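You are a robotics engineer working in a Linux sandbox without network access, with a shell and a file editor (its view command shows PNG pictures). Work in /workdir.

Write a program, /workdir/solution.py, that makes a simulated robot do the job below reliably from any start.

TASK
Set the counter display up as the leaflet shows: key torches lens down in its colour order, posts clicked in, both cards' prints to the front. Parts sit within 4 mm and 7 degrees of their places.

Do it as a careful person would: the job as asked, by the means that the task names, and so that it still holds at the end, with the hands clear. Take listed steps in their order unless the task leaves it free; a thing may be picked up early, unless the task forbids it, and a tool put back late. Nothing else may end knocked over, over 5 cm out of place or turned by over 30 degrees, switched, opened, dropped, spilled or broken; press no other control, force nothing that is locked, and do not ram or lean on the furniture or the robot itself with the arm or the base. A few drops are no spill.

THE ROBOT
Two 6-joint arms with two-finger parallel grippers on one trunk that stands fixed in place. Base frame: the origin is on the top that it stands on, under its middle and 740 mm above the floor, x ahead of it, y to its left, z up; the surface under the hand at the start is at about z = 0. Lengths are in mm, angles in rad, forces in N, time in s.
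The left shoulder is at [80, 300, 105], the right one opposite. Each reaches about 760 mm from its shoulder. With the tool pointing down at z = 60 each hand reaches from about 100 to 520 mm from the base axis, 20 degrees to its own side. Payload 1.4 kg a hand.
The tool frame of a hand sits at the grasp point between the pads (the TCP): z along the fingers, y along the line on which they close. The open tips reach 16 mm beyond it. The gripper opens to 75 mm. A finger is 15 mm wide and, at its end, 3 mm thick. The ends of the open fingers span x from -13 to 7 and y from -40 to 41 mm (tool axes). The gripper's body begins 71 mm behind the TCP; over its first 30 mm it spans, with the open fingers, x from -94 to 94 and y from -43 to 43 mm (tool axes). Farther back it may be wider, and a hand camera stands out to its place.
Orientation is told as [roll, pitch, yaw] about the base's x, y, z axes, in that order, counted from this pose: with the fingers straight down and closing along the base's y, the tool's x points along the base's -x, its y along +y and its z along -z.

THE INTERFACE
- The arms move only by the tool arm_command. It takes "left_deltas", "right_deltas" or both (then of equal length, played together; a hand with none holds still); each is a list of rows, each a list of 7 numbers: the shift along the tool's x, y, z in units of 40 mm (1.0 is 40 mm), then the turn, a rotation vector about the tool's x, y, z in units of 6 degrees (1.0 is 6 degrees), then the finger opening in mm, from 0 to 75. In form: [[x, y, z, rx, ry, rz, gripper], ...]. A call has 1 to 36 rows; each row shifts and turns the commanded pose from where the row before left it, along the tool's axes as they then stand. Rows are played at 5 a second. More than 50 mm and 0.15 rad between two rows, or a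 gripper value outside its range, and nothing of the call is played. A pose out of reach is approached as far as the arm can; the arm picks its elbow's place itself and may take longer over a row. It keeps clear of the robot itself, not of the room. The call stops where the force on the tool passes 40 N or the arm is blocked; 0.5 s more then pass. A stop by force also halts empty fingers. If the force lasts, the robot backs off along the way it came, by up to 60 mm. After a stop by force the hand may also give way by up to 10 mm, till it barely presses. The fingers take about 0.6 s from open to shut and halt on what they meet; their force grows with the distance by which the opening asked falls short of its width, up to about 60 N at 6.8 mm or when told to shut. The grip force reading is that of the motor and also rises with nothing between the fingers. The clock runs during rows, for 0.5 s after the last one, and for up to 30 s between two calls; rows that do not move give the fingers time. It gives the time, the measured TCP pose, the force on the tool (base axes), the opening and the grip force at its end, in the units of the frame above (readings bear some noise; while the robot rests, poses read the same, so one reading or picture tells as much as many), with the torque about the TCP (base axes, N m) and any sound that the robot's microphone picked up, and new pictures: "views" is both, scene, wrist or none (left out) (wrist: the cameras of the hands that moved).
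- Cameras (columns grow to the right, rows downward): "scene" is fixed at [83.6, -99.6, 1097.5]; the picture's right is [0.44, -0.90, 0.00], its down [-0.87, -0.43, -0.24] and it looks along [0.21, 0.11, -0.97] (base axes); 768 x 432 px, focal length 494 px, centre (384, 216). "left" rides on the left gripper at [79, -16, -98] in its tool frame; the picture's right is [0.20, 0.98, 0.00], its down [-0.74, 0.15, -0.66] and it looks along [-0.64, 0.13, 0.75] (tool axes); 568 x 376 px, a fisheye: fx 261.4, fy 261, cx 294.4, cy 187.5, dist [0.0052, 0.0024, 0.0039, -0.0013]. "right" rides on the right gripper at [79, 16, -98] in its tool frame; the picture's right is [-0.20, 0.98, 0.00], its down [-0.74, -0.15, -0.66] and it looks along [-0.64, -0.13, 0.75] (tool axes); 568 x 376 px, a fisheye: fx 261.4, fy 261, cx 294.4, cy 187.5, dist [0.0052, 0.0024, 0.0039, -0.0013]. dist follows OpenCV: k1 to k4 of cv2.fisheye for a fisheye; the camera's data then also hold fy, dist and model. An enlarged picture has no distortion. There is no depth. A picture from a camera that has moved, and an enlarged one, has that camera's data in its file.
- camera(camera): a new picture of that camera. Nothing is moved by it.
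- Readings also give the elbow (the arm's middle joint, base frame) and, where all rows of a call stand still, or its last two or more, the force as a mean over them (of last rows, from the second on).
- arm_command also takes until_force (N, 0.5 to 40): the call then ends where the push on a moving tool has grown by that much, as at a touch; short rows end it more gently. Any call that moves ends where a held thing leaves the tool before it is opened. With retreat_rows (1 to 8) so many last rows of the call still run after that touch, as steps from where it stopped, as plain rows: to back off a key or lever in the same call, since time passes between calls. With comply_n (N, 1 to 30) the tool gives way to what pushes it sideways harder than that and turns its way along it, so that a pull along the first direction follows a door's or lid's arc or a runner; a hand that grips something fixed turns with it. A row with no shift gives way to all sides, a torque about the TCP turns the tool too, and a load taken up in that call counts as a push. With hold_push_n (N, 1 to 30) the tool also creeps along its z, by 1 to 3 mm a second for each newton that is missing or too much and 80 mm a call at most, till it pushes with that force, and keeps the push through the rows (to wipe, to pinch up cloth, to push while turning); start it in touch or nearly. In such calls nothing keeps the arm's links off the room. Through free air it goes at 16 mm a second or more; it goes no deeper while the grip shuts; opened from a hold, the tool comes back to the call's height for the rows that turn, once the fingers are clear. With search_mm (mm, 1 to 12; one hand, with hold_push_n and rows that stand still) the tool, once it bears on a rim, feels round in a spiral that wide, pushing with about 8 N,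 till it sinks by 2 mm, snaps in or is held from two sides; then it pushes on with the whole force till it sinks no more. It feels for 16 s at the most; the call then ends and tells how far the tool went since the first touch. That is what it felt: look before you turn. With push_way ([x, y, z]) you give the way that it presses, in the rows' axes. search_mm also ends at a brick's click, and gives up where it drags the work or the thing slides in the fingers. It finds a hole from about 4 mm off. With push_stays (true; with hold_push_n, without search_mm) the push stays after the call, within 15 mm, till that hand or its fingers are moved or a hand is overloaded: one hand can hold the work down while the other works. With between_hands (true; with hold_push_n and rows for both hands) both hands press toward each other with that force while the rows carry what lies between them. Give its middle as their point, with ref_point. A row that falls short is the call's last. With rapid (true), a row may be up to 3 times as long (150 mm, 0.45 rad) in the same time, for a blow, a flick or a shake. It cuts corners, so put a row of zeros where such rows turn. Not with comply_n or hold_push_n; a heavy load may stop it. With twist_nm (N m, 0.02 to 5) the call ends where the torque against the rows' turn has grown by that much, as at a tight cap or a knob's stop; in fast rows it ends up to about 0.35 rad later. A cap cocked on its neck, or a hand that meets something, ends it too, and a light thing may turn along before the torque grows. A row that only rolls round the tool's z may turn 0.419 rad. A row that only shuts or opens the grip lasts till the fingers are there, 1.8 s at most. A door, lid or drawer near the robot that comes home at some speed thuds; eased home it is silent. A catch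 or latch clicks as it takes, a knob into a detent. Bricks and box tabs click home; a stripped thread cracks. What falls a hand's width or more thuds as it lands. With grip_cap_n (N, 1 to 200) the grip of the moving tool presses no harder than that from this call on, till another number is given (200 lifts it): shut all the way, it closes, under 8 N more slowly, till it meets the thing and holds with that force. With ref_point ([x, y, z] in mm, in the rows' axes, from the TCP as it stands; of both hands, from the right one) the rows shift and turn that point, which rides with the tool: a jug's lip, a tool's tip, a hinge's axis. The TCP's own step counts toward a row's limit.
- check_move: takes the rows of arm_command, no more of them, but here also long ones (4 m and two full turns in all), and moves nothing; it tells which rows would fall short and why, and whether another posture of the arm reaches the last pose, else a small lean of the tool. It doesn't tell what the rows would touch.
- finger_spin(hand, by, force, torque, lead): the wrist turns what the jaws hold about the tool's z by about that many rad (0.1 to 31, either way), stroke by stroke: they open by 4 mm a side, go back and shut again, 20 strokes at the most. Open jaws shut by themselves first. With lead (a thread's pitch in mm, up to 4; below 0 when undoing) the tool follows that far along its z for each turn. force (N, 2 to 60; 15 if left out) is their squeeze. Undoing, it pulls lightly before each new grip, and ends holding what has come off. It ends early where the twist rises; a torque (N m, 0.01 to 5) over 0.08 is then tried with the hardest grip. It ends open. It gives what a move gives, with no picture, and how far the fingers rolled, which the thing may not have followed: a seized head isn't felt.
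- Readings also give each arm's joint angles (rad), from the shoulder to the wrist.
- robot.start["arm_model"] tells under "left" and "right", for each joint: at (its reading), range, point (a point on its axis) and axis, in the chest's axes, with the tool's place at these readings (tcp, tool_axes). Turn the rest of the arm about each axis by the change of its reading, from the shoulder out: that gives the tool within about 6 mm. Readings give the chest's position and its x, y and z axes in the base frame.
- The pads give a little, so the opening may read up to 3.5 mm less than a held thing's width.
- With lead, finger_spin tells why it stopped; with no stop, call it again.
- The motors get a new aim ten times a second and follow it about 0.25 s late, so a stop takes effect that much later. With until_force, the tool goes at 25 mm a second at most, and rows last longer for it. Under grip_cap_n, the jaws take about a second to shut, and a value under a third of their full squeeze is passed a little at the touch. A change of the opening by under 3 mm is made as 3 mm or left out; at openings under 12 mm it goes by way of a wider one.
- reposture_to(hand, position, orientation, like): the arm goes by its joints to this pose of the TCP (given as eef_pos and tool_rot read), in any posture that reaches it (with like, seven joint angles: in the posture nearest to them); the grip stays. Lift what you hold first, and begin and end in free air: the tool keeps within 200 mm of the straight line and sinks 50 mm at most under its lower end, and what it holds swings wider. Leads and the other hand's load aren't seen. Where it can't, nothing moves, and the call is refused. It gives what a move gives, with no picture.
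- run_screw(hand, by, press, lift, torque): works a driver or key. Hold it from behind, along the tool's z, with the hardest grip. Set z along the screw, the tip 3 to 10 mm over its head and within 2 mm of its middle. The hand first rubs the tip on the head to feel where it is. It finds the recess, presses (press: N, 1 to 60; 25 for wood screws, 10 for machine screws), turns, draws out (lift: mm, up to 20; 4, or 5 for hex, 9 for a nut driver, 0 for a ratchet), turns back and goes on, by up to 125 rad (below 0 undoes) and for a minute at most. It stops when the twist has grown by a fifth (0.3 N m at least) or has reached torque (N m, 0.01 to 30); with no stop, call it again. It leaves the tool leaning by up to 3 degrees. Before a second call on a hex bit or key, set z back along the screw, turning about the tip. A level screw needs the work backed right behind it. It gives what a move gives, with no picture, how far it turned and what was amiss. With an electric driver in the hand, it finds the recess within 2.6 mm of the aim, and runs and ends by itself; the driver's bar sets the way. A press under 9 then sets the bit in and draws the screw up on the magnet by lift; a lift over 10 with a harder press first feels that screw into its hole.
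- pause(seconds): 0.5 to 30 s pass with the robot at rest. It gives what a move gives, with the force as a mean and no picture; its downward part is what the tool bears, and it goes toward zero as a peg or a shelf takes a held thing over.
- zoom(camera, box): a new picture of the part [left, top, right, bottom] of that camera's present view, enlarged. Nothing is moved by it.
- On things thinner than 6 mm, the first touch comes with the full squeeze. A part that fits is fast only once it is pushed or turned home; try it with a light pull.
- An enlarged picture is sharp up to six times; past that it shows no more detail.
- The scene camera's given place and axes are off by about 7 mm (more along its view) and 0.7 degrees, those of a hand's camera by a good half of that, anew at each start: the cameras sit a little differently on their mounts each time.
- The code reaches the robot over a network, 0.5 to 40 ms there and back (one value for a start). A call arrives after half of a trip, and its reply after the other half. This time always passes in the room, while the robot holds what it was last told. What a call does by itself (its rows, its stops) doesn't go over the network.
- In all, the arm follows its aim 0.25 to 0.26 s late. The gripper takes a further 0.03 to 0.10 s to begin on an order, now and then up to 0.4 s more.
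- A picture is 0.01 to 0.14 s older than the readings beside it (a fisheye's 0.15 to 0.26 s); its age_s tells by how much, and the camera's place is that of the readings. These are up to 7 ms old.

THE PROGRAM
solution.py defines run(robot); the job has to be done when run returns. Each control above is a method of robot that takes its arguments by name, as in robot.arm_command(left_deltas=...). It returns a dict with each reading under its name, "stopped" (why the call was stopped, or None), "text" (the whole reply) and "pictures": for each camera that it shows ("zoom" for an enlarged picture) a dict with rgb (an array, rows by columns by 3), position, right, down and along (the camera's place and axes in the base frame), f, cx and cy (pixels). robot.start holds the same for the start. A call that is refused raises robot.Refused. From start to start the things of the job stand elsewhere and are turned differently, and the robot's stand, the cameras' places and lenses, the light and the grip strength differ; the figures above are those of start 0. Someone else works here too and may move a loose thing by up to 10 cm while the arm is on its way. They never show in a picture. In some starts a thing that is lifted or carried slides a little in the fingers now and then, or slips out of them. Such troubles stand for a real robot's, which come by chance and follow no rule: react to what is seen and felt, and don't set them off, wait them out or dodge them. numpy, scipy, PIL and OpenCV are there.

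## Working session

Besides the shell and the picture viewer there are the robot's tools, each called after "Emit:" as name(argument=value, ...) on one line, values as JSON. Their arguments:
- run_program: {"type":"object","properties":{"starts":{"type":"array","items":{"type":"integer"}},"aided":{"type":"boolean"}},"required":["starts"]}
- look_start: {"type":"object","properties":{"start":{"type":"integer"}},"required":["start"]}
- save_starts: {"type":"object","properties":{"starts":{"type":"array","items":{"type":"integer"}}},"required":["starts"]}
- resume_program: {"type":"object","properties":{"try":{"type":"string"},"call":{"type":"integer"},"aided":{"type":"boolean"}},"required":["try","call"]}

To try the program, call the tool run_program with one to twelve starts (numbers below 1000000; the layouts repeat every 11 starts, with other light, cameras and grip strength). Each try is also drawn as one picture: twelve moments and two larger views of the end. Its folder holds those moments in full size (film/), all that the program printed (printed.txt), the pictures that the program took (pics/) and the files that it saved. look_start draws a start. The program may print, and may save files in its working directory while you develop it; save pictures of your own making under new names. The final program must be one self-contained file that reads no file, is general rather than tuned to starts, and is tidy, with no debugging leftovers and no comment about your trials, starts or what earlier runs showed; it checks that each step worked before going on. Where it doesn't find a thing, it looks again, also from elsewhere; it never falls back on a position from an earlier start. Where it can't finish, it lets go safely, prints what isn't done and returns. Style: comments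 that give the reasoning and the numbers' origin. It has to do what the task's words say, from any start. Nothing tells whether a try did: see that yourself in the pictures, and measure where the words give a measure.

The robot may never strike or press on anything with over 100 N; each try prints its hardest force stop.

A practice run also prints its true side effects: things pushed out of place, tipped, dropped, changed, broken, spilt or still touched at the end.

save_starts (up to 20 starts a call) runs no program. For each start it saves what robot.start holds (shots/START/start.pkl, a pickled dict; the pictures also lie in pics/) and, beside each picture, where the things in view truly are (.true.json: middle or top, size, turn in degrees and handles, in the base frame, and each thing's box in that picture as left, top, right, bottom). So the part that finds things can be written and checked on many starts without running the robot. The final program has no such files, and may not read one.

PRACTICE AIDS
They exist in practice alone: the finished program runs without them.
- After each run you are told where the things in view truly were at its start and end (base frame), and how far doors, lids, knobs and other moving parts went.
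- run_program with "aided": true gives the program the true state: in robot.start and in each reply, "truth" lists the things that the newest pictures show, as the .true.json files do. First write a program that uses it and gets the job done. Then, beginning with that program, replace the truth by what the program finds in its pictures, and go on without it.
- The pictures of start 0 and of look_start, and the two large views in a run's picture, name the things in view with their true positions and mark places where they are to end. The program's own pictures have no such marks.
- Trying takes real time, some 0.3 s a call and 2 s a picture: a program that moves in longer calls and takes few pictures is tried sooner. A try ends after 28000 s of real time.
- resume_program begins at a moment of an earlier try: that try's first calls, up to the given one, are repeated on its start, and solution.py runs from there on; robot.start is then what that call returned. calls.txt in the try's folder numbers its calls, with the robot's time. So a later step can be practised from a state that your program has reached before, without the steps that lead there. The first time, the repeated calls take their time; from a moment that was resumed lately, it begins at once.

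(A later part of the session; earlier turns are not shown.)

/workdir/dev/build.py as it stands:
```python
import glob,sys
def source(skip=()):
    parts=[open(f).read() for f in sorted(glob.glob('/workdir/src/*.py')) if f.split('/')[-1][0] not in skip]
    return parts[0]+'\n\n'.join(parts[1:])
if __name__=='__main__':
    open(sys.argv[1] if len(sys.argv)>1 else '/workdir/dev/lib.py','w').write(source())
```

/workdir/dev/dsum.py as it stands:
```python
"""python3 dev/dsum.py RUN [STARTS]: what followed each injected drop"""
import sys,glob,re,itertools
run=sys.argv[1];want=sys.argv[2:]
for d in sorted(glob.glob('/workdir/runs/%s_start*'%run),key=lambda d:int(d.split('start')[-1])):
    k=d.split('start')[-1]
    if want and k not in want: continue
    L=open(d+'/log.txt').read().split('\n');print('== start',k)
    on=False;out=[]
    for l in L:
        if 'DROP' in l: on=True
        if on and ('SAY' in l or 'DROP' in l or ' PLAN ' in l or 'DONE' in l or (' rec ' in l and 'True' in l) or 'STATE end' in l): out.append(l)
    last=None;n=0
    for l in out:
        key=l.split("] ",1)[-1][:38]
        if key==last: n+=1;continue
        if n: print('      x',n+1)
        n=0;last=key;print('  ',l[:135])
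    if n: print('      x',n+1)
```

Emit:
run_program(starts=[2002,2003,2004,2005,2006,2007,2008,2009,2010,2011,2012], aided=true)

```text
start 2002: the program ran to its end; ended at 565 s after 399 calls; force stops 0; side effects: none; picture: runs/047_start2002/film.png
truly, at the start (base frame, mm): display base middle [355.0, -84.0, 15.0], turned 93.0 degrees; low step middle [602.0, -240.0, 12.0], turned 94.0 degrees; key torch middle [373.0, 182.0, 11.0], turned 66.0 degrees; key torch middle [186.0, 28.0, 11.0], turned 61.0 degrees; key torch middle [480.0, 201.0, 11.0], turned 98.0 degrees; key torch middle [259.0, 244.0, 11.0], turned 87.0 degrees; tall step middle [206.0, -347.0, 24.0], turned -81.0 degrees; key torch middle [262.0, 103.0, 11.0], turned 89.0 degrees; key torch middle [394.0, 289.0, 11.0], turned 69.0 degrees; key torch middle [233.0, 332.0, 11.0], turned 88.0 degrees; key torch middle [408.0, 95.0, 11.0], turned 95.0 degrees; post cap middle [479.0, -34.0, 8.0], turned -23.0 degrees; post cap middle [181.0, 134.0, 8.0], turned -72.0 degrees; header card middle [466.0, -356.0, 36.0], turned -82.0 degrees; price card middle [415.0, -363.0, 23.0], turned -82.0 degrees; display post middle [401.0, -264.0, 84.0], turned -82.0 degrees
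truly, at the end (base frame, mm): display base middle [286.0, -94.0, 15.0], turned 13.0 degrees; low step middle [293.0, -122.0, 22.0], turned -167.0 degrees; key torch middle [373.0, 182.0, 11.0], turned 66.0 degrees; key torch middle [186.0, 28.0, 11.0], turned 61.0 degrees; key torch middle [480.0, 201.0, 11.0], turned 98.0 degrees; key torch middle [259.0, 244.0, 11.0], turned 87.0 degrees; tall step middle [281.0, -74.0, 34.0], turned 13.0 degrees; key torch middle [262.0, 103.0, 11.0], turned 89.0 degrees; key torch middle [394.0, 289.0, 11.0], turned 69.0 degrees; key torch middle [233.0, 332.0, 11.0], turned 88.0 degrees; key torch middle [408.0, 95.0, 11.0], turned 95.0 degrees; post cap middle [479.0, -34.0, 8.0], turned -23.0 degrees; post cap middle [181.0, 134.0, 8.0], turned -72.0 degrees; header card middle [273.0, -36.0, 125.0], turned 13.0 degrees; price card middle [301.0, -155.0, 27.0], turned 13.0 degrees; display post middle [175.0, -59.0, 88.0], turned 12.0 degrees
Not in place: green torch, purple torch, red torch, yellow torch, red torch, yellow torch, green torch, purple torch, cap, cap
real 924 s; misses 0.3/0 0.2/0 0.0/0 0.1/0 0.2/0 0.7/0

start 2003: the program ran to its end; ended at 1615 s after 960 calls; force stops 0; side effects: none; picture: runs/047_start2003/film.png
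truly, at the start (base frame, mm): display base middle [362.0, -108.0, 15.0], turned 4.0 degrees; low step middle [107.0, -107.0, 12.0], turned -86.0 degrees; key torch middle [478.0, 150.0, 11.0], turned 90.0 degrees; key torch middle [186.0, 78.0, 11.0], turned 93.0 degrees; key torch middle [406.0, 331.0, 11.0], turned 71.0 degrees; key torch middle [195.0, 231.0, 11.0], turned 60.0 degrees; tall step middle [220.0, -460.0, 24.0], turned -103.0 degrees; key torch middle [290.0, 183.0, 11.0], turned 69.0 degrees; key torch middle [414.0, 254.0, 11.0], turned 75.0 degrees; key torch middle [299.0, 342.0, 11.0], turned 35.0 degrees; key torch middle [485.0, 37.0, 11.0], turned 107.0 degrees; post cap middle [480.0, 284.0, 8.0], turned 47.0 degrees; post cap middle [311.0, 57.0, 8.0], turned -121.0 degrees; header card middle [586.0, -257.0, 36.0], turned -92.0 degrees; price card middle [534.0, -256.0, 23.0], turned -92.0 degrees; display post middle [537.0, -156.0, 84.0], turned -92.0 degrees
truly, at the end (base frame, mm): display base middle [328.0, -160.0, 15.0], turned 2.0 degrees; low step middle [330.0, -188.0, 22.0], turned -178.0 degrees; key torch middle [478.0, 150.0, 11.0], turned 90.0 degrees; key torch middle [186.0, 78.0, 11.0], turned 93.0 degrees; key torch middle [406.0, 331.0, 11.0], turned 71.0 degrees; key torch middle [195.0, 231.0, 11.0], turned 60.0 degrees; tall step middle [328.0, -139.0, 34.0], turned 2.0 degrees; key torch middle [290.0, 183.0, 11.0], turned 69.0 degrees; key torch middle [414.0, 254.0, 11.0], turned 75.0 degrees; key torch middle [299.0, 342.0, 11.0], turned 35.0 degrees; key torch middle [485.0, 37.0, 11.0], turned 107.0 degrees; post cap middle [480.0, 284.0, 8.0], turned 47.0 degrees; post cap middle [311.0, 57.0, 8.0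], turned -121.0 degrees; header card middle [326.0, -101.0, 125.0], turned 2.0 degrees; price card middle [331.0, -223.0, 27.0], turned 2.0 degrees; display post middle [226.0, -105.0, 88.0], turned 2.0 degrees
Not in place: green torch, purple torch, red torch, yellow torch, red torch, yellow torch, green torch, purple torch, cap, cap
real 2429 s; misses 0.6/1 0.5/0 0.1/0 0.2/0 0.3/0 0.7/0

start 2004: the program ran to its end; ended at 1143 s after 655 calls; force stops 0; side effects: none; picture: runs/047_start2004/film.png
truly, at the start (base frame, mm): display base middle [269.0, -273.0, 15.0], turned -12.0 degrees; low step middle [99.0, -493.0, 12.0], turned -46.0 degrees; key torch middle [418.0, -14.0, 11.0], turned 77.0 degrees; key torch middle [280.0, -130.0, 11.0], turned 101.0 degrees; key torch middle [384.0, 110.0, 11.0], turned 71.0 degrees; key torch middle [254.0, 39.0, 11.0], turned 77.0 degrees; tall step middle [432.0, -525.0, 24.0], turned -66.0 degrees; key torch middle [157.0, -66.0, 11.0], turned 98.0 degrees; key torch middle [407.0, 47.0, 11.0], turned 81.0 degrees; key torch middle [206.0, 118.0, 11.0], turned 95.0 degrees; key torch middle [385.0, -117.0, 11.0], turned 108.0 degrees; post cap middle [301.0, 196.0, 8.0], turned 16.0 degrees; post cap middle [452.0, 111.0, 8.0], turned 66.0 degrees; header card middle [581.0, -475.0, 36.0], turned -93.0 degrees; price card middle [529.0, -472.0, 23.0], turned -93.0 degrees; display post middle [534.0, -372.0, 84.0], turned -93.0 degrees
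truly, at the end (base frame, mm): display base middle [337.0, -297.0, 15.0], turned -7.0 degrees; low step middle [334.0, -326.0, 22.0], turned 173.0 degrees; key torch middle [418.0, -14.0, 11.0], turned 77.0 degrees; key torch middle [280.0, -130.0, 11.0], turned 101.0 degrees; key torch middle [384.0, 110.0, 11.0], turned 71.0 degrees; key torch middle [254.0, 39.0, 11.0], turned 77.0 degrees; tall step middle [339.0, -277.0, 34.0], turned -7.0 degrees; key torch middle [157.0, -66.0, 11.0], turned 98.0 degrees; key torch middle [407.0, 47.0, 11.0], turned 81.0 degrees; key torch middle [385.0, -117.0, 11.0], turned 108.0 degrees; post cap middle [301.0, 196.0, 8.0], turned 16.0 degrees; post cap middle [452.0, 111.0, 8.0], turned 66.0 degrees; header card middle [580.0, -475.0, 36.0], turned -93.0 degrees; price card middle [529.0, -472.0, 23.0], turned -93.0 degrees; display post middle [244.0, -227.0, 88.0], turned 173.0 degrees; display post middle [595.0, -651.0, 7.0], turned -90.0 degrees
GAVE UP the post could not be brought to its place
Not in place: green torch, purple torch, red torch, yellow torch, red torch, yellow torch, green torch, purple torch, post, header card, cap, cap, price card
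real 2026 s; misses 0.4/1 0.6/0 0.1/0

start 2005: the program ran to its end; ended at 709 s after 460 calls; force stops 0; side effects: none; picture: runs/047_start2005/film.png
truly, at the start (base frame, mm): display base middle [278.0, -273.0, 15.0], turned -54.0 degrees; low step middle [569.0, -508.0, 12.0], turned 91.0 degrees; key torch middle [384.0, -24.0, 11.0], turned 74.0 degrees; key torch middle [284.0, -87.0, 11.0], turned 84.0 degrees; key torch middle [469.0, 136.0, 11.0], turned 32.0 degrees; key torch middle [164.0, 26.0, 11.0], turned 69.0 degrees; tall step middle [171.0, -471.0, 24.0], turned -178.0 degrees; key torch middle [283.0, 18.0, 11.0], turned 61.0 degrees; key torch middle [469.0, -29.0, 11.0], turned 89.0 degrees; key torch middle [335.0, 132.0, 11.0], turned 47.0 degrees; key torch middle [406.0, -95.0, 11.0], turned 84.0 degrees; post cap middle [483.0, -137.0, 8.0], turned -82.0 degrees; header card middle [463.0, -568.0, 36.0], turned -94.0 degrees; price card middle [411.0, -564.0, 23.0], turned -94.0 degrees; display post middle [418.0, -465.0, 84.0], turned -94.0 degrees; display post middle [404.0, -664.0, 84.0], turned -94.0 degrees
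truly, at the end (base frame, mm): display base middle [307.0, -261.0, 15.0], turned -13.0 degrees; low step middle [301.0, -289.0, 22.0], turned 167.0 degrees; key torch middle [384.0, -24.0, 11.0], turned 74.0 degrees; key torch middle [469.0, 136.0, 11.0], turned 32.0 degrees; key torch middle [164.0, 26.0, 11.0], turned 69.0 degrees; tall step middle [312.0, -240.0, 34.0], turned 167.0 degrees; key torch middle [469.0, -29.0, 11.0], turned 89.0 degrees; key torch middle [335.0, 132.0, 11.0], turned 47.0 degrees; key torch middle [406.0, -95.0, 11.0], turned 84.0 degrees; post cap middle [483.0, -137.0, 8.0], turned -82.0 degrees; header card middle [510.0, -542.0, 2.0], turned -94.0 degrees; price card middle [293.0, -322.0, 27.0], turned -13.0 degrees; display post middle [418.0, -225.0, 88.0], turned -13.0 degrees; beam cup middle [363.0, 494.0, 8.0], turned -90.0 degrees; lamp strip middle [278.0, 615.0, 6.0], turned -90.0 degrees
GAVE UP the header card could not be brought to its place
Not in place: green torch, purple torch, red torch, yellow torch, red torch, yellow torch, green torch, purple torch, header card, cap, cap
real 1371 s; misses 0.7/0 0.7/0 0.2/0 0.1/0 0.7/0

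start 2006: the program ran to its end; ended at 476 s after 336 calls; force stops 0; side effects: none; picture: runs/047_start2006/film.png
truly, at the start (base frame, mm): display base middle [182.0, 107.0, 15.0], turned 83.0 degrees; low step middle [261.0, -107.0, 12.0], turned -20.0 degrees; key torch middle [406.0, 386.0, 11.0], turned 75.0 degrees; key torch middle [382.0, 200.0, 11.0], turned 82.0 degrees; key torch middle [401.0, 516.0, 11.0], turned 63.0 degrees; key torch middle [194.0, 345.0, 11.0], turned 71.0 degrees; tall step middle [398.0, 60.0, 24.0], turned -158.0 degrees; key torch middle [287.0, 396.0, 11.0], turned 92.0 degrees; key torch middle [385.0, 448.0, 11.0], turned 81.0 degrees; key torch middle [206.0, 487.0, 11.0], turned 75.0 degrees; key torch middle [403.0, 316.0, 11.0], turned 59.0 degrees; post cap middle [572.0, 38.0, 8.0], turned 120.0 degrees; post cap middle [233.0, 570.0, 8.0], turned 64.0 degrees; header card middle [489.0, -168.0, 36.0], turned -90.0 degrees; price card middle [437.0, -169.0, 23.0], turned -90.0 degrees; display post middle [437.0, -69.0, 84.0], turned -90.0 degrees
truly, at the end (base frame, mm): display base middle [271.0, -130.0, 15.0], turned 2.0 degrees; low step middle [272.0, -159.0, 22.0], turned 2.0 degrees; key torch middle [406.0, 386.0, 11.0], turned 75.0 degrees; key torch middle [382.0, 200.0, 11.0], turned 82.0 degrees; key torch middle [401.0, 516.0, 11.0], turned 63.0 degrees; key torch middle [194.0, 345.0, 11.0], turned 71.0 degrees; tall step middle [270.0, -109.0, 34.0], turned -178.0 degrees; key torch middle [287.0, 396.0, 11.0], turned 92.0 degrees; key torch middle [385.0, 448.0, 11.0], turned 81.0 degrees; key torch middle [206.0, 487.0, 11.0], turned 75.0 degrees; key torch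 middle [403.0, 316.0, 11.0], turned 59.0 degrees; post cap middle [572.0, 38.0, 8.0], turned 120.0 degrees; post cap middle [233.0, 570.0, 8.0], turned 64.0 degrees; header card middle [270.0, -71.0, 125.0], turned 2.0 degrees; price card middle [273.0, -192.0, 27.0], turned 2.0 degrees; display post middle [169.0, -74.0, 88.0], turned 2.0 degrees
Not in place: green torch, purple torch, red torch, yellow torch, red torch, yellow torch, green torch, purple torch, cap, cap
real 817 s; misses 0.4/0 0.4/0 0.0/0 0.0/0 0.3/0 0.3/0

start 2007: the program ran to its end; ended at 607 s after 369 calls; force stops 0; side effects: none; picture: runs/047_start2007/film.png
truly, at the start (base frame, mm): display base middle [261.0, -278.0, 15.0], turned -126.0 degrees; low step middle [145.0, -503.0, 12.0], turned -33.0 degrees; key torch middle [413.0, -17.0, 11.0], turned 75.0 degrees; key torch middle [303.0, -100.0, 11.0], turned 79.0 degrees; key torch middle [411.0, 154.0, 11.0], turned 48.0 degrees; key torch middle [285.0, 48.0, 11.0], turned 81.0 degrees; tall step middle [347.0, -541.0, 24.0], turned -97.0 degrees; key torch middle [291.0, -27.0, 11.0], turned 76.0 degrees; key torch middle [372.0, 81.0, 11.0], turned 79.0 degrees; key torch middle [187.0, 67.0, 11.0], turned 61.0 degrees; key torch middle [399.0, -101.0, 11.0], turned 74.0 degrees; post cap middle [440.0, -253.0, 8.0], turned -86.0 degrees; post cap middle [122.0, -89.0, 8.0], turned 95.0 degrees; header card middle [534.0, -541.0, 36.0], turned -61.0 degrees; price card middle [488.0, -566.0, 23.0], turned -61.0 degrees; display post middle [440.0, -478.0, 84.0], turned -61.0 degrees
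truly, at the end (base frame, mm): display base middle [338.0, -295.0, 15.0], turned -25.0 degrees; low step middle [326.0, -322.0, 22.0], turned 155.0 degrees; key torch middle [413.0, -17.0, 11.0], turned 75.0 degrees; key torch middle [303.0, -100.0, 11.0], turned 79.0 degrees; key torch middle [411.0, 154.0, 11.0], turned 48.0 degrees; key torch middle [285.0, 48.0, 11.0], turned 81.0 degrees; tall step middle [347.0, -277.0, 34.0], turned -25.0 degrees; key torch middle [291.0, -27.0, 11.0], turned 76.0 degrees; key torch middle [372.0, 81.0, 11.0], turned 79.0 degrees; key torch middle [187.0, 67.0, 11.0], turned 61.0 degrees; key torch middle [399.0, -101.0, 11.0], turned 74.0 degrees; post cap middle [194.0, -88.0, 8.0], turned -107.0 degrees; post cap middle [122.0, -89.0, 8.0], turned 95.0 degrees; header card middle [534.0, -541.0, 36.0], turned -61.0 degrees; price card middle [488.0, -566.0, 23.0], turned -61.0 degrees; display post middle [272.0, -200.0, 88.0], turned 155.0 degrees
GAVE UP the post could not be brought to its place
Not in place: green torch, purple torch, red torch, yellow torch, red torch, yellow torch, green torch, purple torch, post, header card, cap, cap, price card
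real 1098 s; misses 0.3/0 0.4/0 0.0/0

start 2008: the program ran to its end; ended at 773 s after 450 calls; force stops 0; side effects: none; picture: runs/047_start2008/film.png
truly, at the start (base frame, mm): display base middle [358.0, -270.0, 15.0], turned 164.0 degrees; low step middle [138.0, -498.0, 12.0], turned 130.0 degrees; key torch middle [369.0, -13.0, 11.0], turned 83.0 degrees; key torch middle [281.0, -110.0, 11.0], turned 71.0 degrees; key torch middle [408.0, 148.0, 11.0], turned 96.0 degrees; key torch middle [225.0, 41.0, 11.0], turned 81.0 degrees; tall step middle [349.0, -521.0, 24.0], turned 68.0 degrees; key torch middle [264.0, -33.0, 11.0], turned 84.0 degrees; key torch middle [468.0, 13.0, 11.0], turned 98.0 degrees; key torch middle [337.0, 68.0, 11.0], turned 74.0 degrees; key torch middle [385.0, -118.0, 11.0], turned 102.0 degrees; post cap middle [129.0, -225.0, 8.0], turned 156.0 degrees; post cap middle [383.0, 246.0, 8.0], turned 77.0 degrees; header card middle [539.0, -538.0, 36.0], turned -103.0 degrees; price card middle [489.0, -526.0, 23.0], turned -103.0 degrees; display post middle [512.0, -429.0, 84.0], turned -103.0 degrees
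truly, at the end (base frame, mm): display base middle [350.0, -293.0, 15.0], turned -165.0 degrees; low step middle [343.0, -265.0, 22.0], turned -165.0 degrees; key torch middle [369.0, -13.0, 11.0], turned 83.0 degrees; key torch middle [281.0, -110.0, 11.0], turned 71.0 degrees; key torch middle [408.0, 148.0, 11.0], turned 96.0 degrees; tall step middle [355.0, -314.0, 34.0], turned -165.0 degrees; key torch middle [468.0, 13.0, 11.0], turned 98.0 degrees; key torch middle [337.0, 68.0, 11.0], turned 74.0 degrees; key torch middle [385.0, -118.0, 11.0], turned 102.0 degrees; post cap middle [129.0, -225.0, 8.0], turned 156.0 degrees; post cap middle [383.0, 246.0, 8.0], turned 77.0 degrees; header card middle [385.0, -363.0, 30.0], turned -162.0 degrees; price card middle [333.0, -233.0, 27.0], turned -165.0 degrees; display post middle [462.0, -325.0, 88.0], turned -166.0 degrees; display post middle [268.0, -376.0, 88.0], turned -165.0 degrees; beam cup middle [363.0, 494.0, 8.0], turned -90.0 degrees
GAVE UP the header card could not be brought to its place
Not in place: green torch, purple torch, red torch, yellow torch, red torch, yellow torch, green torch, purple torch, header card, cap, cap
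real 1390 s; misses 0.6/0 0.6/0 0.1/0 0.0/0 0.7/0

start 2009: the program ran to its end; ended at 730 s after 476 calls; force stops 0; side effects: none; picture: runs/047_start2009/film.png
truly, at the start (base frame, mm): display base middle [270.0, -238.0, 15.0], turned -92.0 degrees; low step middle [29.0, -484.0, 12.0], turned -54.0 degrees; key torch middle [421.0, -8.0, 11.0], turned 89.0 degrees; key torch middle [123.0, -103.0, 11.0], turned 96.0 degrees; key torch middle [422.0, 186.0, 11.0], turned 89.0 degrees; key torch middle [127.0, 22.0, 11.0], turned 112.0 degrees; tall step middle [275.0, -489.0, 24.0], turned -68.0 degrees; key torch middle [240.0, 1.0, 11.0], turned 89.0 degrees; key torch middle [328.0, 139.0, 11.0], turned 46.0 degrees; key torch middle [165.0, 196.0, 11.0], turned 96.0 degrees; key torch middle [327.0, -55.0, 11.0], turned 54.0 degrees; post cap middle [437.0, 74.0, 8.0], turned 68.0 degrees; post cap middle [451.0, -163.0, 8.0], turned 35.0 degrees; header card middle [480.0, -438.0, 36.0], turned -116.0 degrees; price card middle [432.0, -414.0, 23.0], turned -116.0 degrees; display post middle [477.0, -326.0, 84.0], turned -116.0 degrees
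truly, at the end (base frame, mm): display base middle [318.0, -234.0, 15.0], turned -18.0 degrees; low step middle [310.0, -261.0, 22.0], turned -18.0 degrees; key torch middle [421.0, -8.0, 11.0], turned 89.0 degrees; key torch middle [123.0, -103.0, 11.0], turned 96.0 degrees; key torch middle [422.0, 186.0, 11.0], turned 89.0 degrees; key torch middle [127.0, 22.0, 11.0], turned 112.0 degrees; tall step middle [324.0, -214.0, 34.0], turned -18.0 degrees; key torch middle [240.0, 1.0, 11.0], turned 89.0 degrees; key torch middle [328.0, 139.0, 11.0], turned 46.0 degrees; key torch middle [165.0, 196.0, 11.0], turned 96.0 degrees; key torch middle [327.0, -55.0, 11.0], turned 54.0 degrees; post cap middle [437.0, 74.0, 8.0], turned 68.0 degrees; post cap middle [428.0, -79.0, 8.0], turned 13.0 degrees; header card middle [337.0, -177.0, 125.0], turned -18.0 degrees; price card middle [300.0, -293.0, 27.0], turned -18.0 degrees; display post middle [241.0, -147.0, 88.0], turned -17.0 degrees
Not in place: green torch, purple torch, red torch, yellow torch, red torch, yellow torch, green torch, purple torch, cap, cap
real 1185 s; misses 0.5/0 0.4/0 0.0/0 0.0/0 0.5/0 0.9/0

start 2010: the program ran to its end; ended at 2185 s after 1362 calls; force stops 0; side effects: none; picture: runs/047_start2010/film.png
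truly, at the start (base frame, mm): display base middle [288.0, -79.0, 15.0], turned 169.0 degrees; low step middle [171.0, -371.0, 12.0], turned -87.0 degrees; key torch middle [361.0, 180.0, 11.0], turned 81.0 degrees; key torch middle [122.0, 70.0, 11.0], turned 46.0 degrees; key torch middle [324.0, 327.0, 11.0], turned 65.0 degrees; tall step middle [244.0, -401.0, 24.0], turned 88.0 degrees; key torch middle [229.0, 96.0, 11.0], turned 97.0 degrees; key torch middle [443.0, 155.0, 11.0], turned 82.0 degrees; key torch middle [226.0, 346.0, 11.0], turned 59.0 degrees; key torch middle [318.0, 58.0, 11.0], turned 95.0 degrees; post cap middle [384.0, 255.0, 8.0], turned 169.0 degrees; post cap middle [426.0, 62.0, 8.0], turned 149.0 degrees; header card middle [421.0, -399.0, 36.0], turned -114.0 degrees; price card middle [373.0, -378.0, 23.0], turned -114.0 degrees; display post middle [414.0, -286.0, 84.0], turned -114.0 degrees; display post middle [333.0, -469.0, 84.0], turned -114.0 degrees
truly, at the end (base frame, mm): display base middle [338.0, -129.0, 15.0], turned 12.0 degrees; low step middle [344.0, -157.0, 22.0], turned 13.0 degrees; key torch middle [361.0, 180.0, 11.0], turned 81.0 degrees; key torch middle [122.0, 70.0, 11.0], turned 46.0 degrees; key torch middle [324.0, 327.0, 11.0], turned 65.0 degrees; tall step middle [333.0, -109.0, 34.0], turned -167.0 degrees; key torch middle [229.0, 96.0, 11.0], turned 97.0 degrees; key torch middle [443.0, 155.0, 11.0], turned 82.0 degrees; key torch middle [226.0, 346.0, 11.0], turned 59.0 degrees; key torch middle [318.0, 58.0, 11.0], turned 96.0 degrees; post cap middle [384.0, 255.0, 8.0], turned 169.0 degrees; post cap middle [426.0, 62.0, 8.0], turned 149.0 degrees; header card middle [421.0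, -399.0, 36.0], turned -114.0 degrees; price card middle [373.0, -378.0, 23.0], turned -114.0 degrees; display post middle [431.0, -289.0, 97.0], turned -113.0 degrees; display post middle [333.0, -469.0, 84.0], turned -114.0 degrees
exception
real 3300 s; misses 0.5/1 0.3/0

start 2011: the program ran to its end; ended at 729 s after 486 calls; force stops 0; side effects: none; picture: runs/047_start2011/film.png
truly, at the start (base frame, mm): display base middle [385.0, 217.0, 15.0], turned -85.0 degrees; low step middle [140.0, 146.0, 12.0], turned -152.0 degrees; key torch middle [380.0, 482.0, 11.0], turned 66.0 degrees; key torch middle [240.0, 392.0, 11.0], turned 104.0 degrees; key torch middle [409.0, 624.0, 11.0], turned 107.0 degrees; key torch middle [277.0, 543.0, 11.0], turned 80.0 degrees; tall step middle [239.0, -143.0, 24.0], turned -40.0 degrees; key torch middle [238.0, 472.0, 11.0], turned 96.0 degrees; key torch middle [380.0, 548.0, 11.0], turned 79.0 degrees; key torch middle [309.0, 652.0, 11.0], turned 91.0 degrees; key torch middle [363.0, 409.0, 11.0], turned 86.0 degrees; post cap middle [209.0, 313.0, 8.0], turned 92.0 degrees; post cap middle [220.0, 607.0, 8.0], turned 128.0 degrees; header card middle [521.0, -47.0, 36.0], turned -70.0 degrees; price card middle [472.0, -65.0, 23.0], turned -70.0 degrees; display post middle [437.0, 29.0, 84.0], turned -70.0 degrees
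truly, at the end (base frame, mm): display base middle [244.0, -50.0, 15.0], turned -96.0 degrees; low step middle [215.0, -47.0, 22.0], turned 84.0 degrees; key torch middle [380.0, 482.0, 11.0], turned 66.0 degrees; key torch middle [240.0, 392.0, 11.0], turned 104.0 degrees; key torch middle [409.0, 624.0, 11.0], turned 107.0 degrees; key torch middle [277.0, 543.0, 11.0], turned 80.0 degrees; tall step middle [265.0, -53.0, 34.0], turned 84.0 degrees; key torch middle [238.0, 472.0, 11.0], turned 96.0 degrees; key torch middle [380.0, 548.0, 11.0], turned 79.0 degrees; key torch middle [309.0, 652.0, 11.0], turned 91.0 degrees; key torch middle [363.0, 409.0, 11.0], turned 86.0 degrees; post cap middle [209.0, 313.0, 8.0], turned 92.0 degrees; post cap middle [220.0, 607.0, 8.0], turned 128.0 degrees; header card middle [302.0, -57.0, 125.0], turned -96.0 degrees; price card middle [182.0, -44.0, 27.0], turned 84.0 degrees; display post middle [313.0, 43.0, 88.0], turned -96.0 degrees
Not in place: green torch, purple torch, red torch, yellow torch, red torch, yellow torch, green torch, purple torch, cap, cap
real 1267 s; misses 0.4/0 0.3/0 0.1/0 0.0/0 0.2/0 1.5/2

start 2012: the program ran to its end; ended at 736 s after 484 calls; force stops 0; side effects: none; picture: runs/047_start2012/film.png
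truly, at the start (base frame, mm): display base middle [340.0, -273.0, 15.0], turned 27.0 degrees; low step middle [80.0, -477.0, 12.0], turned 159.0 degrees; key torch middle [389.0, -13.0, 11.0], turned 79.0 degrees; key torch middle [265.0, -100.0, 11.0], turned 69.0 degrees; key torch middle [413.0, 156.0, 11.0], turned 100.0 degrees; key torch middle [287.0, 39.0, 11.0], turned 77.0 degrees; tall step middle [355.0, -537.0, 24.0], turned -116.0 degrees; key torch middle [269.0, -25.0, 11.0], turned 73.0 degrees; key torch middle [447.0, 64.0, 11.0], turned 77.0 degrees; key torch middle [280.0, 107.0, 11.0], turned 77.0 degrees; key torch middle [401.0, -106.0, 11.0], turned 89.0 degrees; post cap middle [151.0, 85.0, 8.0], turned 50.0 degrees; post cap middle [153.0, -76.0, 8.0], turned 133.0 degrees; header card middle [610.0, -525.0, 36.0], turned -109.0 degrees; price card middle [561.0, -508.0, 23.0], turned -109.0 degrees; display post middle [593.0, -414.0, 84.0], turned -109.0 degrees
truly, at the end (base frame, mm): display base middle [382.0, -298.0, 15.0], turned -23.0 degrees; low step middle [372.0, -325.0, 22.0], turned -23.0 degrees; key torch middle [389.0, -13.0, 11.0], turned 79.0 degrees; key torch middle [265.0, -100.0, 11.0], turned 69.0 degrees; key torch middle [413.0, 156.0, 11.0], turned 100.0 degrees; key torch middle [287.0, 39.0, 11.0], turned 77.0 degrees; tall step middle [391.0, -278.0, 34.0], turned 157.0 degrees; key torch middle [269.0, -25.0, 11.0], turned 73.0 degrees; key torch middle [447.0, 64.0, 11.0], turned 77.0 degrees; key torch middle [280.0, 107.0, 11.0], turned 77.0 degrees; key torch middle [401.0, -106.0, 11.0], turned 89.0 degrees; post cap middle [151.0, 85.0, 8.0], turned 50.0 degrees; post cap middle [153.0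, -76.0, 8.0], turned 133.0 degrees; header card middle [406.0, -243.0, 125.0], turned -23.0 degrees; price card middle [358.0, -356.0, 27.0], turned -23.0 degrees; display post middle [313.0, -205.0, 88.0], turned -22.0 degrees
Not in place: green torch, purple torch, red torch, yellow torch, red torch, yellow torch, green torch, purple torch, cap, cap
real 1180 s; misses 0.4/1 0.4/0 0.2/0 0.7/0 2.1/1 0.4/0
```

```bash
cd /workdir; python3 dev/dsum.py 047 2011 2007 2008 | cut -c1-150 | head -150
```

```text
== start 2007
   [101 c233 447s] DROP post (333 -208 84 | 5 -2 -31)
   [101 c234 448s] SAY the post has left the right hand; trying again
   [110 c249 490s]   rec scene post [ 383. -232.    7.] True match 0.97 colour 1.00 (381 -151 13 | 64 -29 -0)
   [113 c254 498s] PLAN post right take cost 6.4 at (383 -155 8 | 63 -22 -3) (0 10 92 | 180 -54 -90)
   [116 c263 510s] PLAN post right set in cost 3.6 at (379 -153 35 | 64 -21 -3) 
   [128 c314 596s] DONE post miss 0.0 0.0 vs truth [ 3.6  1.3 -0.5] yaw -179.2 tilt 0
   [128 c314 597s] PLAN post right take cost 7.8 at (539 -651 6 | -0 -0 -61) (-7 0 140 | 180 60 180)
   [130 c326 608s] PLAN post right set in cost 4.7 at (537 -651 37 | 0 1 -61) 
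   [130 c327 609s] DROP post (531 -636 44 | -0 1 -61)
   [130 c328 609s] SAY the post has left the right hand; trying again
   [137 c340 648s]   rec scene post [ 542. -663.   67.] True match 0.93 colour 0.98 (537 -646 45 | -178 78 120)
   [141 c346 687s] SAY no grasp brings the post to its place; trying again
      x 4
   [143 c348 790s]   rec scene post [ 542. -664.   67.] True match 0.93 colour 0.97 (537 -646 45 | -178 78 120)
   [147 c354 827s] SAY no grasp brings the post to its place; trying again
      x 5
   [151 c359 966s]   rec scene post [ 542. -664.   67.] True match 0.92 colour 0.98 (537 -646 45 | -178 78 120)
   [155 c365 1001s] SAY no grasp brings the post to its place; trying again
      x 5
== start 2008
   [86 c162 348s] DROP post (496 -415 46 | -1 2 -108)
   [86 c163 348s] SAY the post has left the right hand; trying again
   [94 c176 404s] PLAN post right take cost 6.9 at (497 -432 6 | -0 -0 -104) (0 -6 143 | 180 36 -90)
   [97 c187 419s] PLAN post right set in cost 3.9 at (497 -432 39 | 1 0 -104) 
   [105 c217 509s] DONE post miss 0.0 0.1 vs truth [-13.1  -1.7  -0.5] yaw 0.5 tilt 0
   [105 c217 509s] PLAN post right take cost 3.2 at (450 -626 6 | 0 -0 -104) (0 -6 143 | 180 36 -90)
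   [108 c226 531s] PLAN post right set in cost 0.9 at (450 -623 40 | 1 0 -103) 
   [115 c250 577s] DONE post miss 0.0 0.1 vs truth [-206.7  -52.    -0.5] yaw 0.6 tilt 0
   [118 c268 683s] PLAN header card right take cost 0.4 at (469 -550 6 | 1 -0 -141) (6 0 62 | 180 30 0)
   [121 c279 710s] PLAN header card right set in cost 0.0 at (466 -550 39 | 1 -0 -141) 
   [121 c280 712s] DROP header card (353 -354 207 | -0 -0 -165)
   [121 c281 712s] SAY the header card has left the right hand; trying again
   [144 c311 969s]   rec right header card [ 348. -366.   27.] True match 0.97 colour 0.85 (373 -368 -0 | 8 0 -163)
   [146 c315 984s] SAY no grasp brings the header card to its place; trying again
      x 4
   [174 c355 1158s]   rec scene header card [ 391. -392.    2.] True match 0.97 colour 0.47 (370 -368 1 | 9 -0 -163)
   [178 c361 1170s] SAY no grasp brings the header card to its place; trying again
      x 5
   [200 c392 1277s]   rec scene header card [ 392. -392.    2.] True match 0.95 colour 0.46 (370 -368 1 | 9 -0 -163)
   [204 c398 1287s] SAY no grasp brings the header card to its place; trying again
      x 5
   [204 c400 1319s] PLAN price card right take cost 0.0 at (435 -509 6 | -0 -0 -141) (4 0 42 | 180 20 0)
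   [207 c409 1331s] PLAN price card right set in cost 0.0 at (432 -509 27 | -0 -0 -141) 
   [215 c432 1365s] DONE price card miss 0.7 0.3 vs truth [-12.6  -0.6  -0.2] yaw -0.2 tilt 1
== start 2011
   [129 c253 534s] DROP post (300 -154 73 | -1 -0 -94)
   [129 c254 535s] SAY the post has left the right hand; trying again
   [138 c269 606s]   rec scene post [ 321. -223.   69.] True match 0.98 colour 0.45 (371 -205 7 | 90 -0 -35)
   [141 c274 618s] PLAN post right take cost 10.6 at (371 -205 7 | 90 -0 -35) (0 16 69 | 180 -54 -90)
   [144 c285 629s] PLAN post right set in cost 4.6 at (369 -204 34 | 90 1 -35) 
   [156 c337 718s] DONE post miss 0.0 0.0 vs truth [ -26.  -200.7   -0.5] yaw -0.1 tilt 0
   [156 c337 790s] PLAN header card left take cost 0.6 at (516 -49 6 | 0 -0 -70) (-7 0 61 | 180 40 180)
   [159 c346 809s] PLAN header card left set in cost 0.0 at (516 -48 33 | 0 1 -69) 
   [166 c373 847s] DONE header card miss 0.2 0.5 vs truth [-4.3 -1.4 -0.2] yaw -0.2 tilt 0
   [166 c373 905s] PLAN price card right take cost 0.2 at (467 -67 6 | -0 -0 -70) (4 0 42 | 180 20 0)
   [169 c386 933s] PLAN price card right set in cost 0.0 at (470 -66 33 | 1 -0 -70) 
   [169 c387 940s] DROP price card (443 -55 199 | 17 6 -94)
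   [169 c388 940s] SAY the price card has left the right hand; trying again
   [177 c402 1014s]   rec scene price card [440. -44.   2.] True match 0.81 colour 0.99 (422 -38 5 | 76 -10 74)
   [180 c406 1035s] PLAN price card left take cost 21.1 at (420 -38 9 | 77 -10 73) (32 12 17 | -90 0 -180)
   [183 c417 1051s] PLAN price card left hand over cost 8.8 at (417 -37 41 | 78 -9 73) 
   [187 c429 1072s] PLAN price card right set in cost 2.6 at (249 90 155 | 41 7 -4) 
   [203 c484 1263s] DONE price card miss 1.5 2.1 vs truth [-4.9 -0.9 -1.2] yaw -179.9 tilt 179
```

```bash
cd /workdir && python3 dev/dsum.py 047 2010 | cut -c1-150 | head -60; grep -c . runs/047_start2010/log.txt; grep -n "SAY" runs/047_start2010/log.txt | head -40 | cut -c1-150
```

```text
== start 2010
   [135 c231 509s] DROP post (399 -272 54 | 1 0 -107)
   [135 c232 509s] SAY the post has left the right hand; trying again
   [227 c347 1077s]   rec scene post [637. 378.   9.] True match 0.55 colour 0.73 (579 376 8 | -38 4 85)
   [234 c360 1107s] SAY what was taken for the post does not show in a second view; trying again
   [327 c476 1401s] SAY not found: post; trying again
      x 5
   [846 c1114 2789s]   rec right post [500. 197.   9.] True match 0.72 colour 0.72 (523 4 69 | -3 -71 -96)
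   [852 c1127 2812s] SAY what was taken for the post does not show in a second view; trying again
   [929 c1224 3028s]   rec scene post [567. 378.   9.] True match 0.59 colour 0.69 (577 376 6 | -36 5 85)
   [935 c1236 3050s] SAY what was taken for the post does not show in a second view; trying again
   [1037 c1359 3293s] SAY not found: post; trying again
       _br(s,thing,seat);d,a=seat.miss(thing);note('DONE',thing.name,'miss %.1f %.1f'%(d,a/DEG),versus(thing))
948
248:[135 c232 509s] SAY the post has left the right hand; trying again
337:[234 c360 1107s] SAY what was taken for the post does not show in a second view; trying again
398:[327 c476 1401s] SAY not found: post; trying again
474:[438 c608 1680s] SAY not found: post; trying again
547:[542 c739 1972s] SAY not found: post; trying again
607:[641 c860 2242s] SAY not found: post; trying again
679:[744 c986 2525s] SAY not found: post; trying again
759:[852 c1127 2812s] SAY what was taken for the post does not show in a second view; trying again
831:[935 c1236 3050s] SAY what was taken for the post does not show in a second view; trying again
888:[1037 c1359 3293s] SAY not found: post; trying again
```

```bash
cd /workdir && ls && ls runs | tail -30 && wc -l src/*.py && diff <(python3 dev/build.py /tmp/clean_now.py >/dev/null 2>&1; cat /tmp/clean_now.py) keep/clean_w17a.py
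```

```text
dev
keep
log.txt
look
old
pics
runs
shots
solution.py
src
src_w6
src_w7
start0
tmp
045_start1011
045_start1014
045_start1016
045_start1022
045_start1033
045_start145
045_start153
045_start32
046_start171
046_start172
046_start173
046_start174
046_start175
046_start176
046_start177
046_start178
046_start179
046_start180
046_start181
047_start2002
047_start2003
047_start2004
047_start2005
047_start2006
047_start2007
047_start2008
047_start2009
047_start2010
047_start2011
047_start2012
    12 src/_head.py
   184 src/a_geom.py
   112 src/b_belief.py
   203 src/c_arm.py
   278 src/d_parts.py
   303 src/e_fit.py
   237 src/f_find.py
   256 src/g_hand.py
   333 src/h_cell.py
   192 src/i_plan.py
   466 src/j_skill.py
   224 src/k_job.py
  2800 total
2801,2802d2800
<         for hand in self.hands.values():
<             hand.rest[2] = 1.5  # with the forearm raised so, the fingers end 170 mm higher than the display
```

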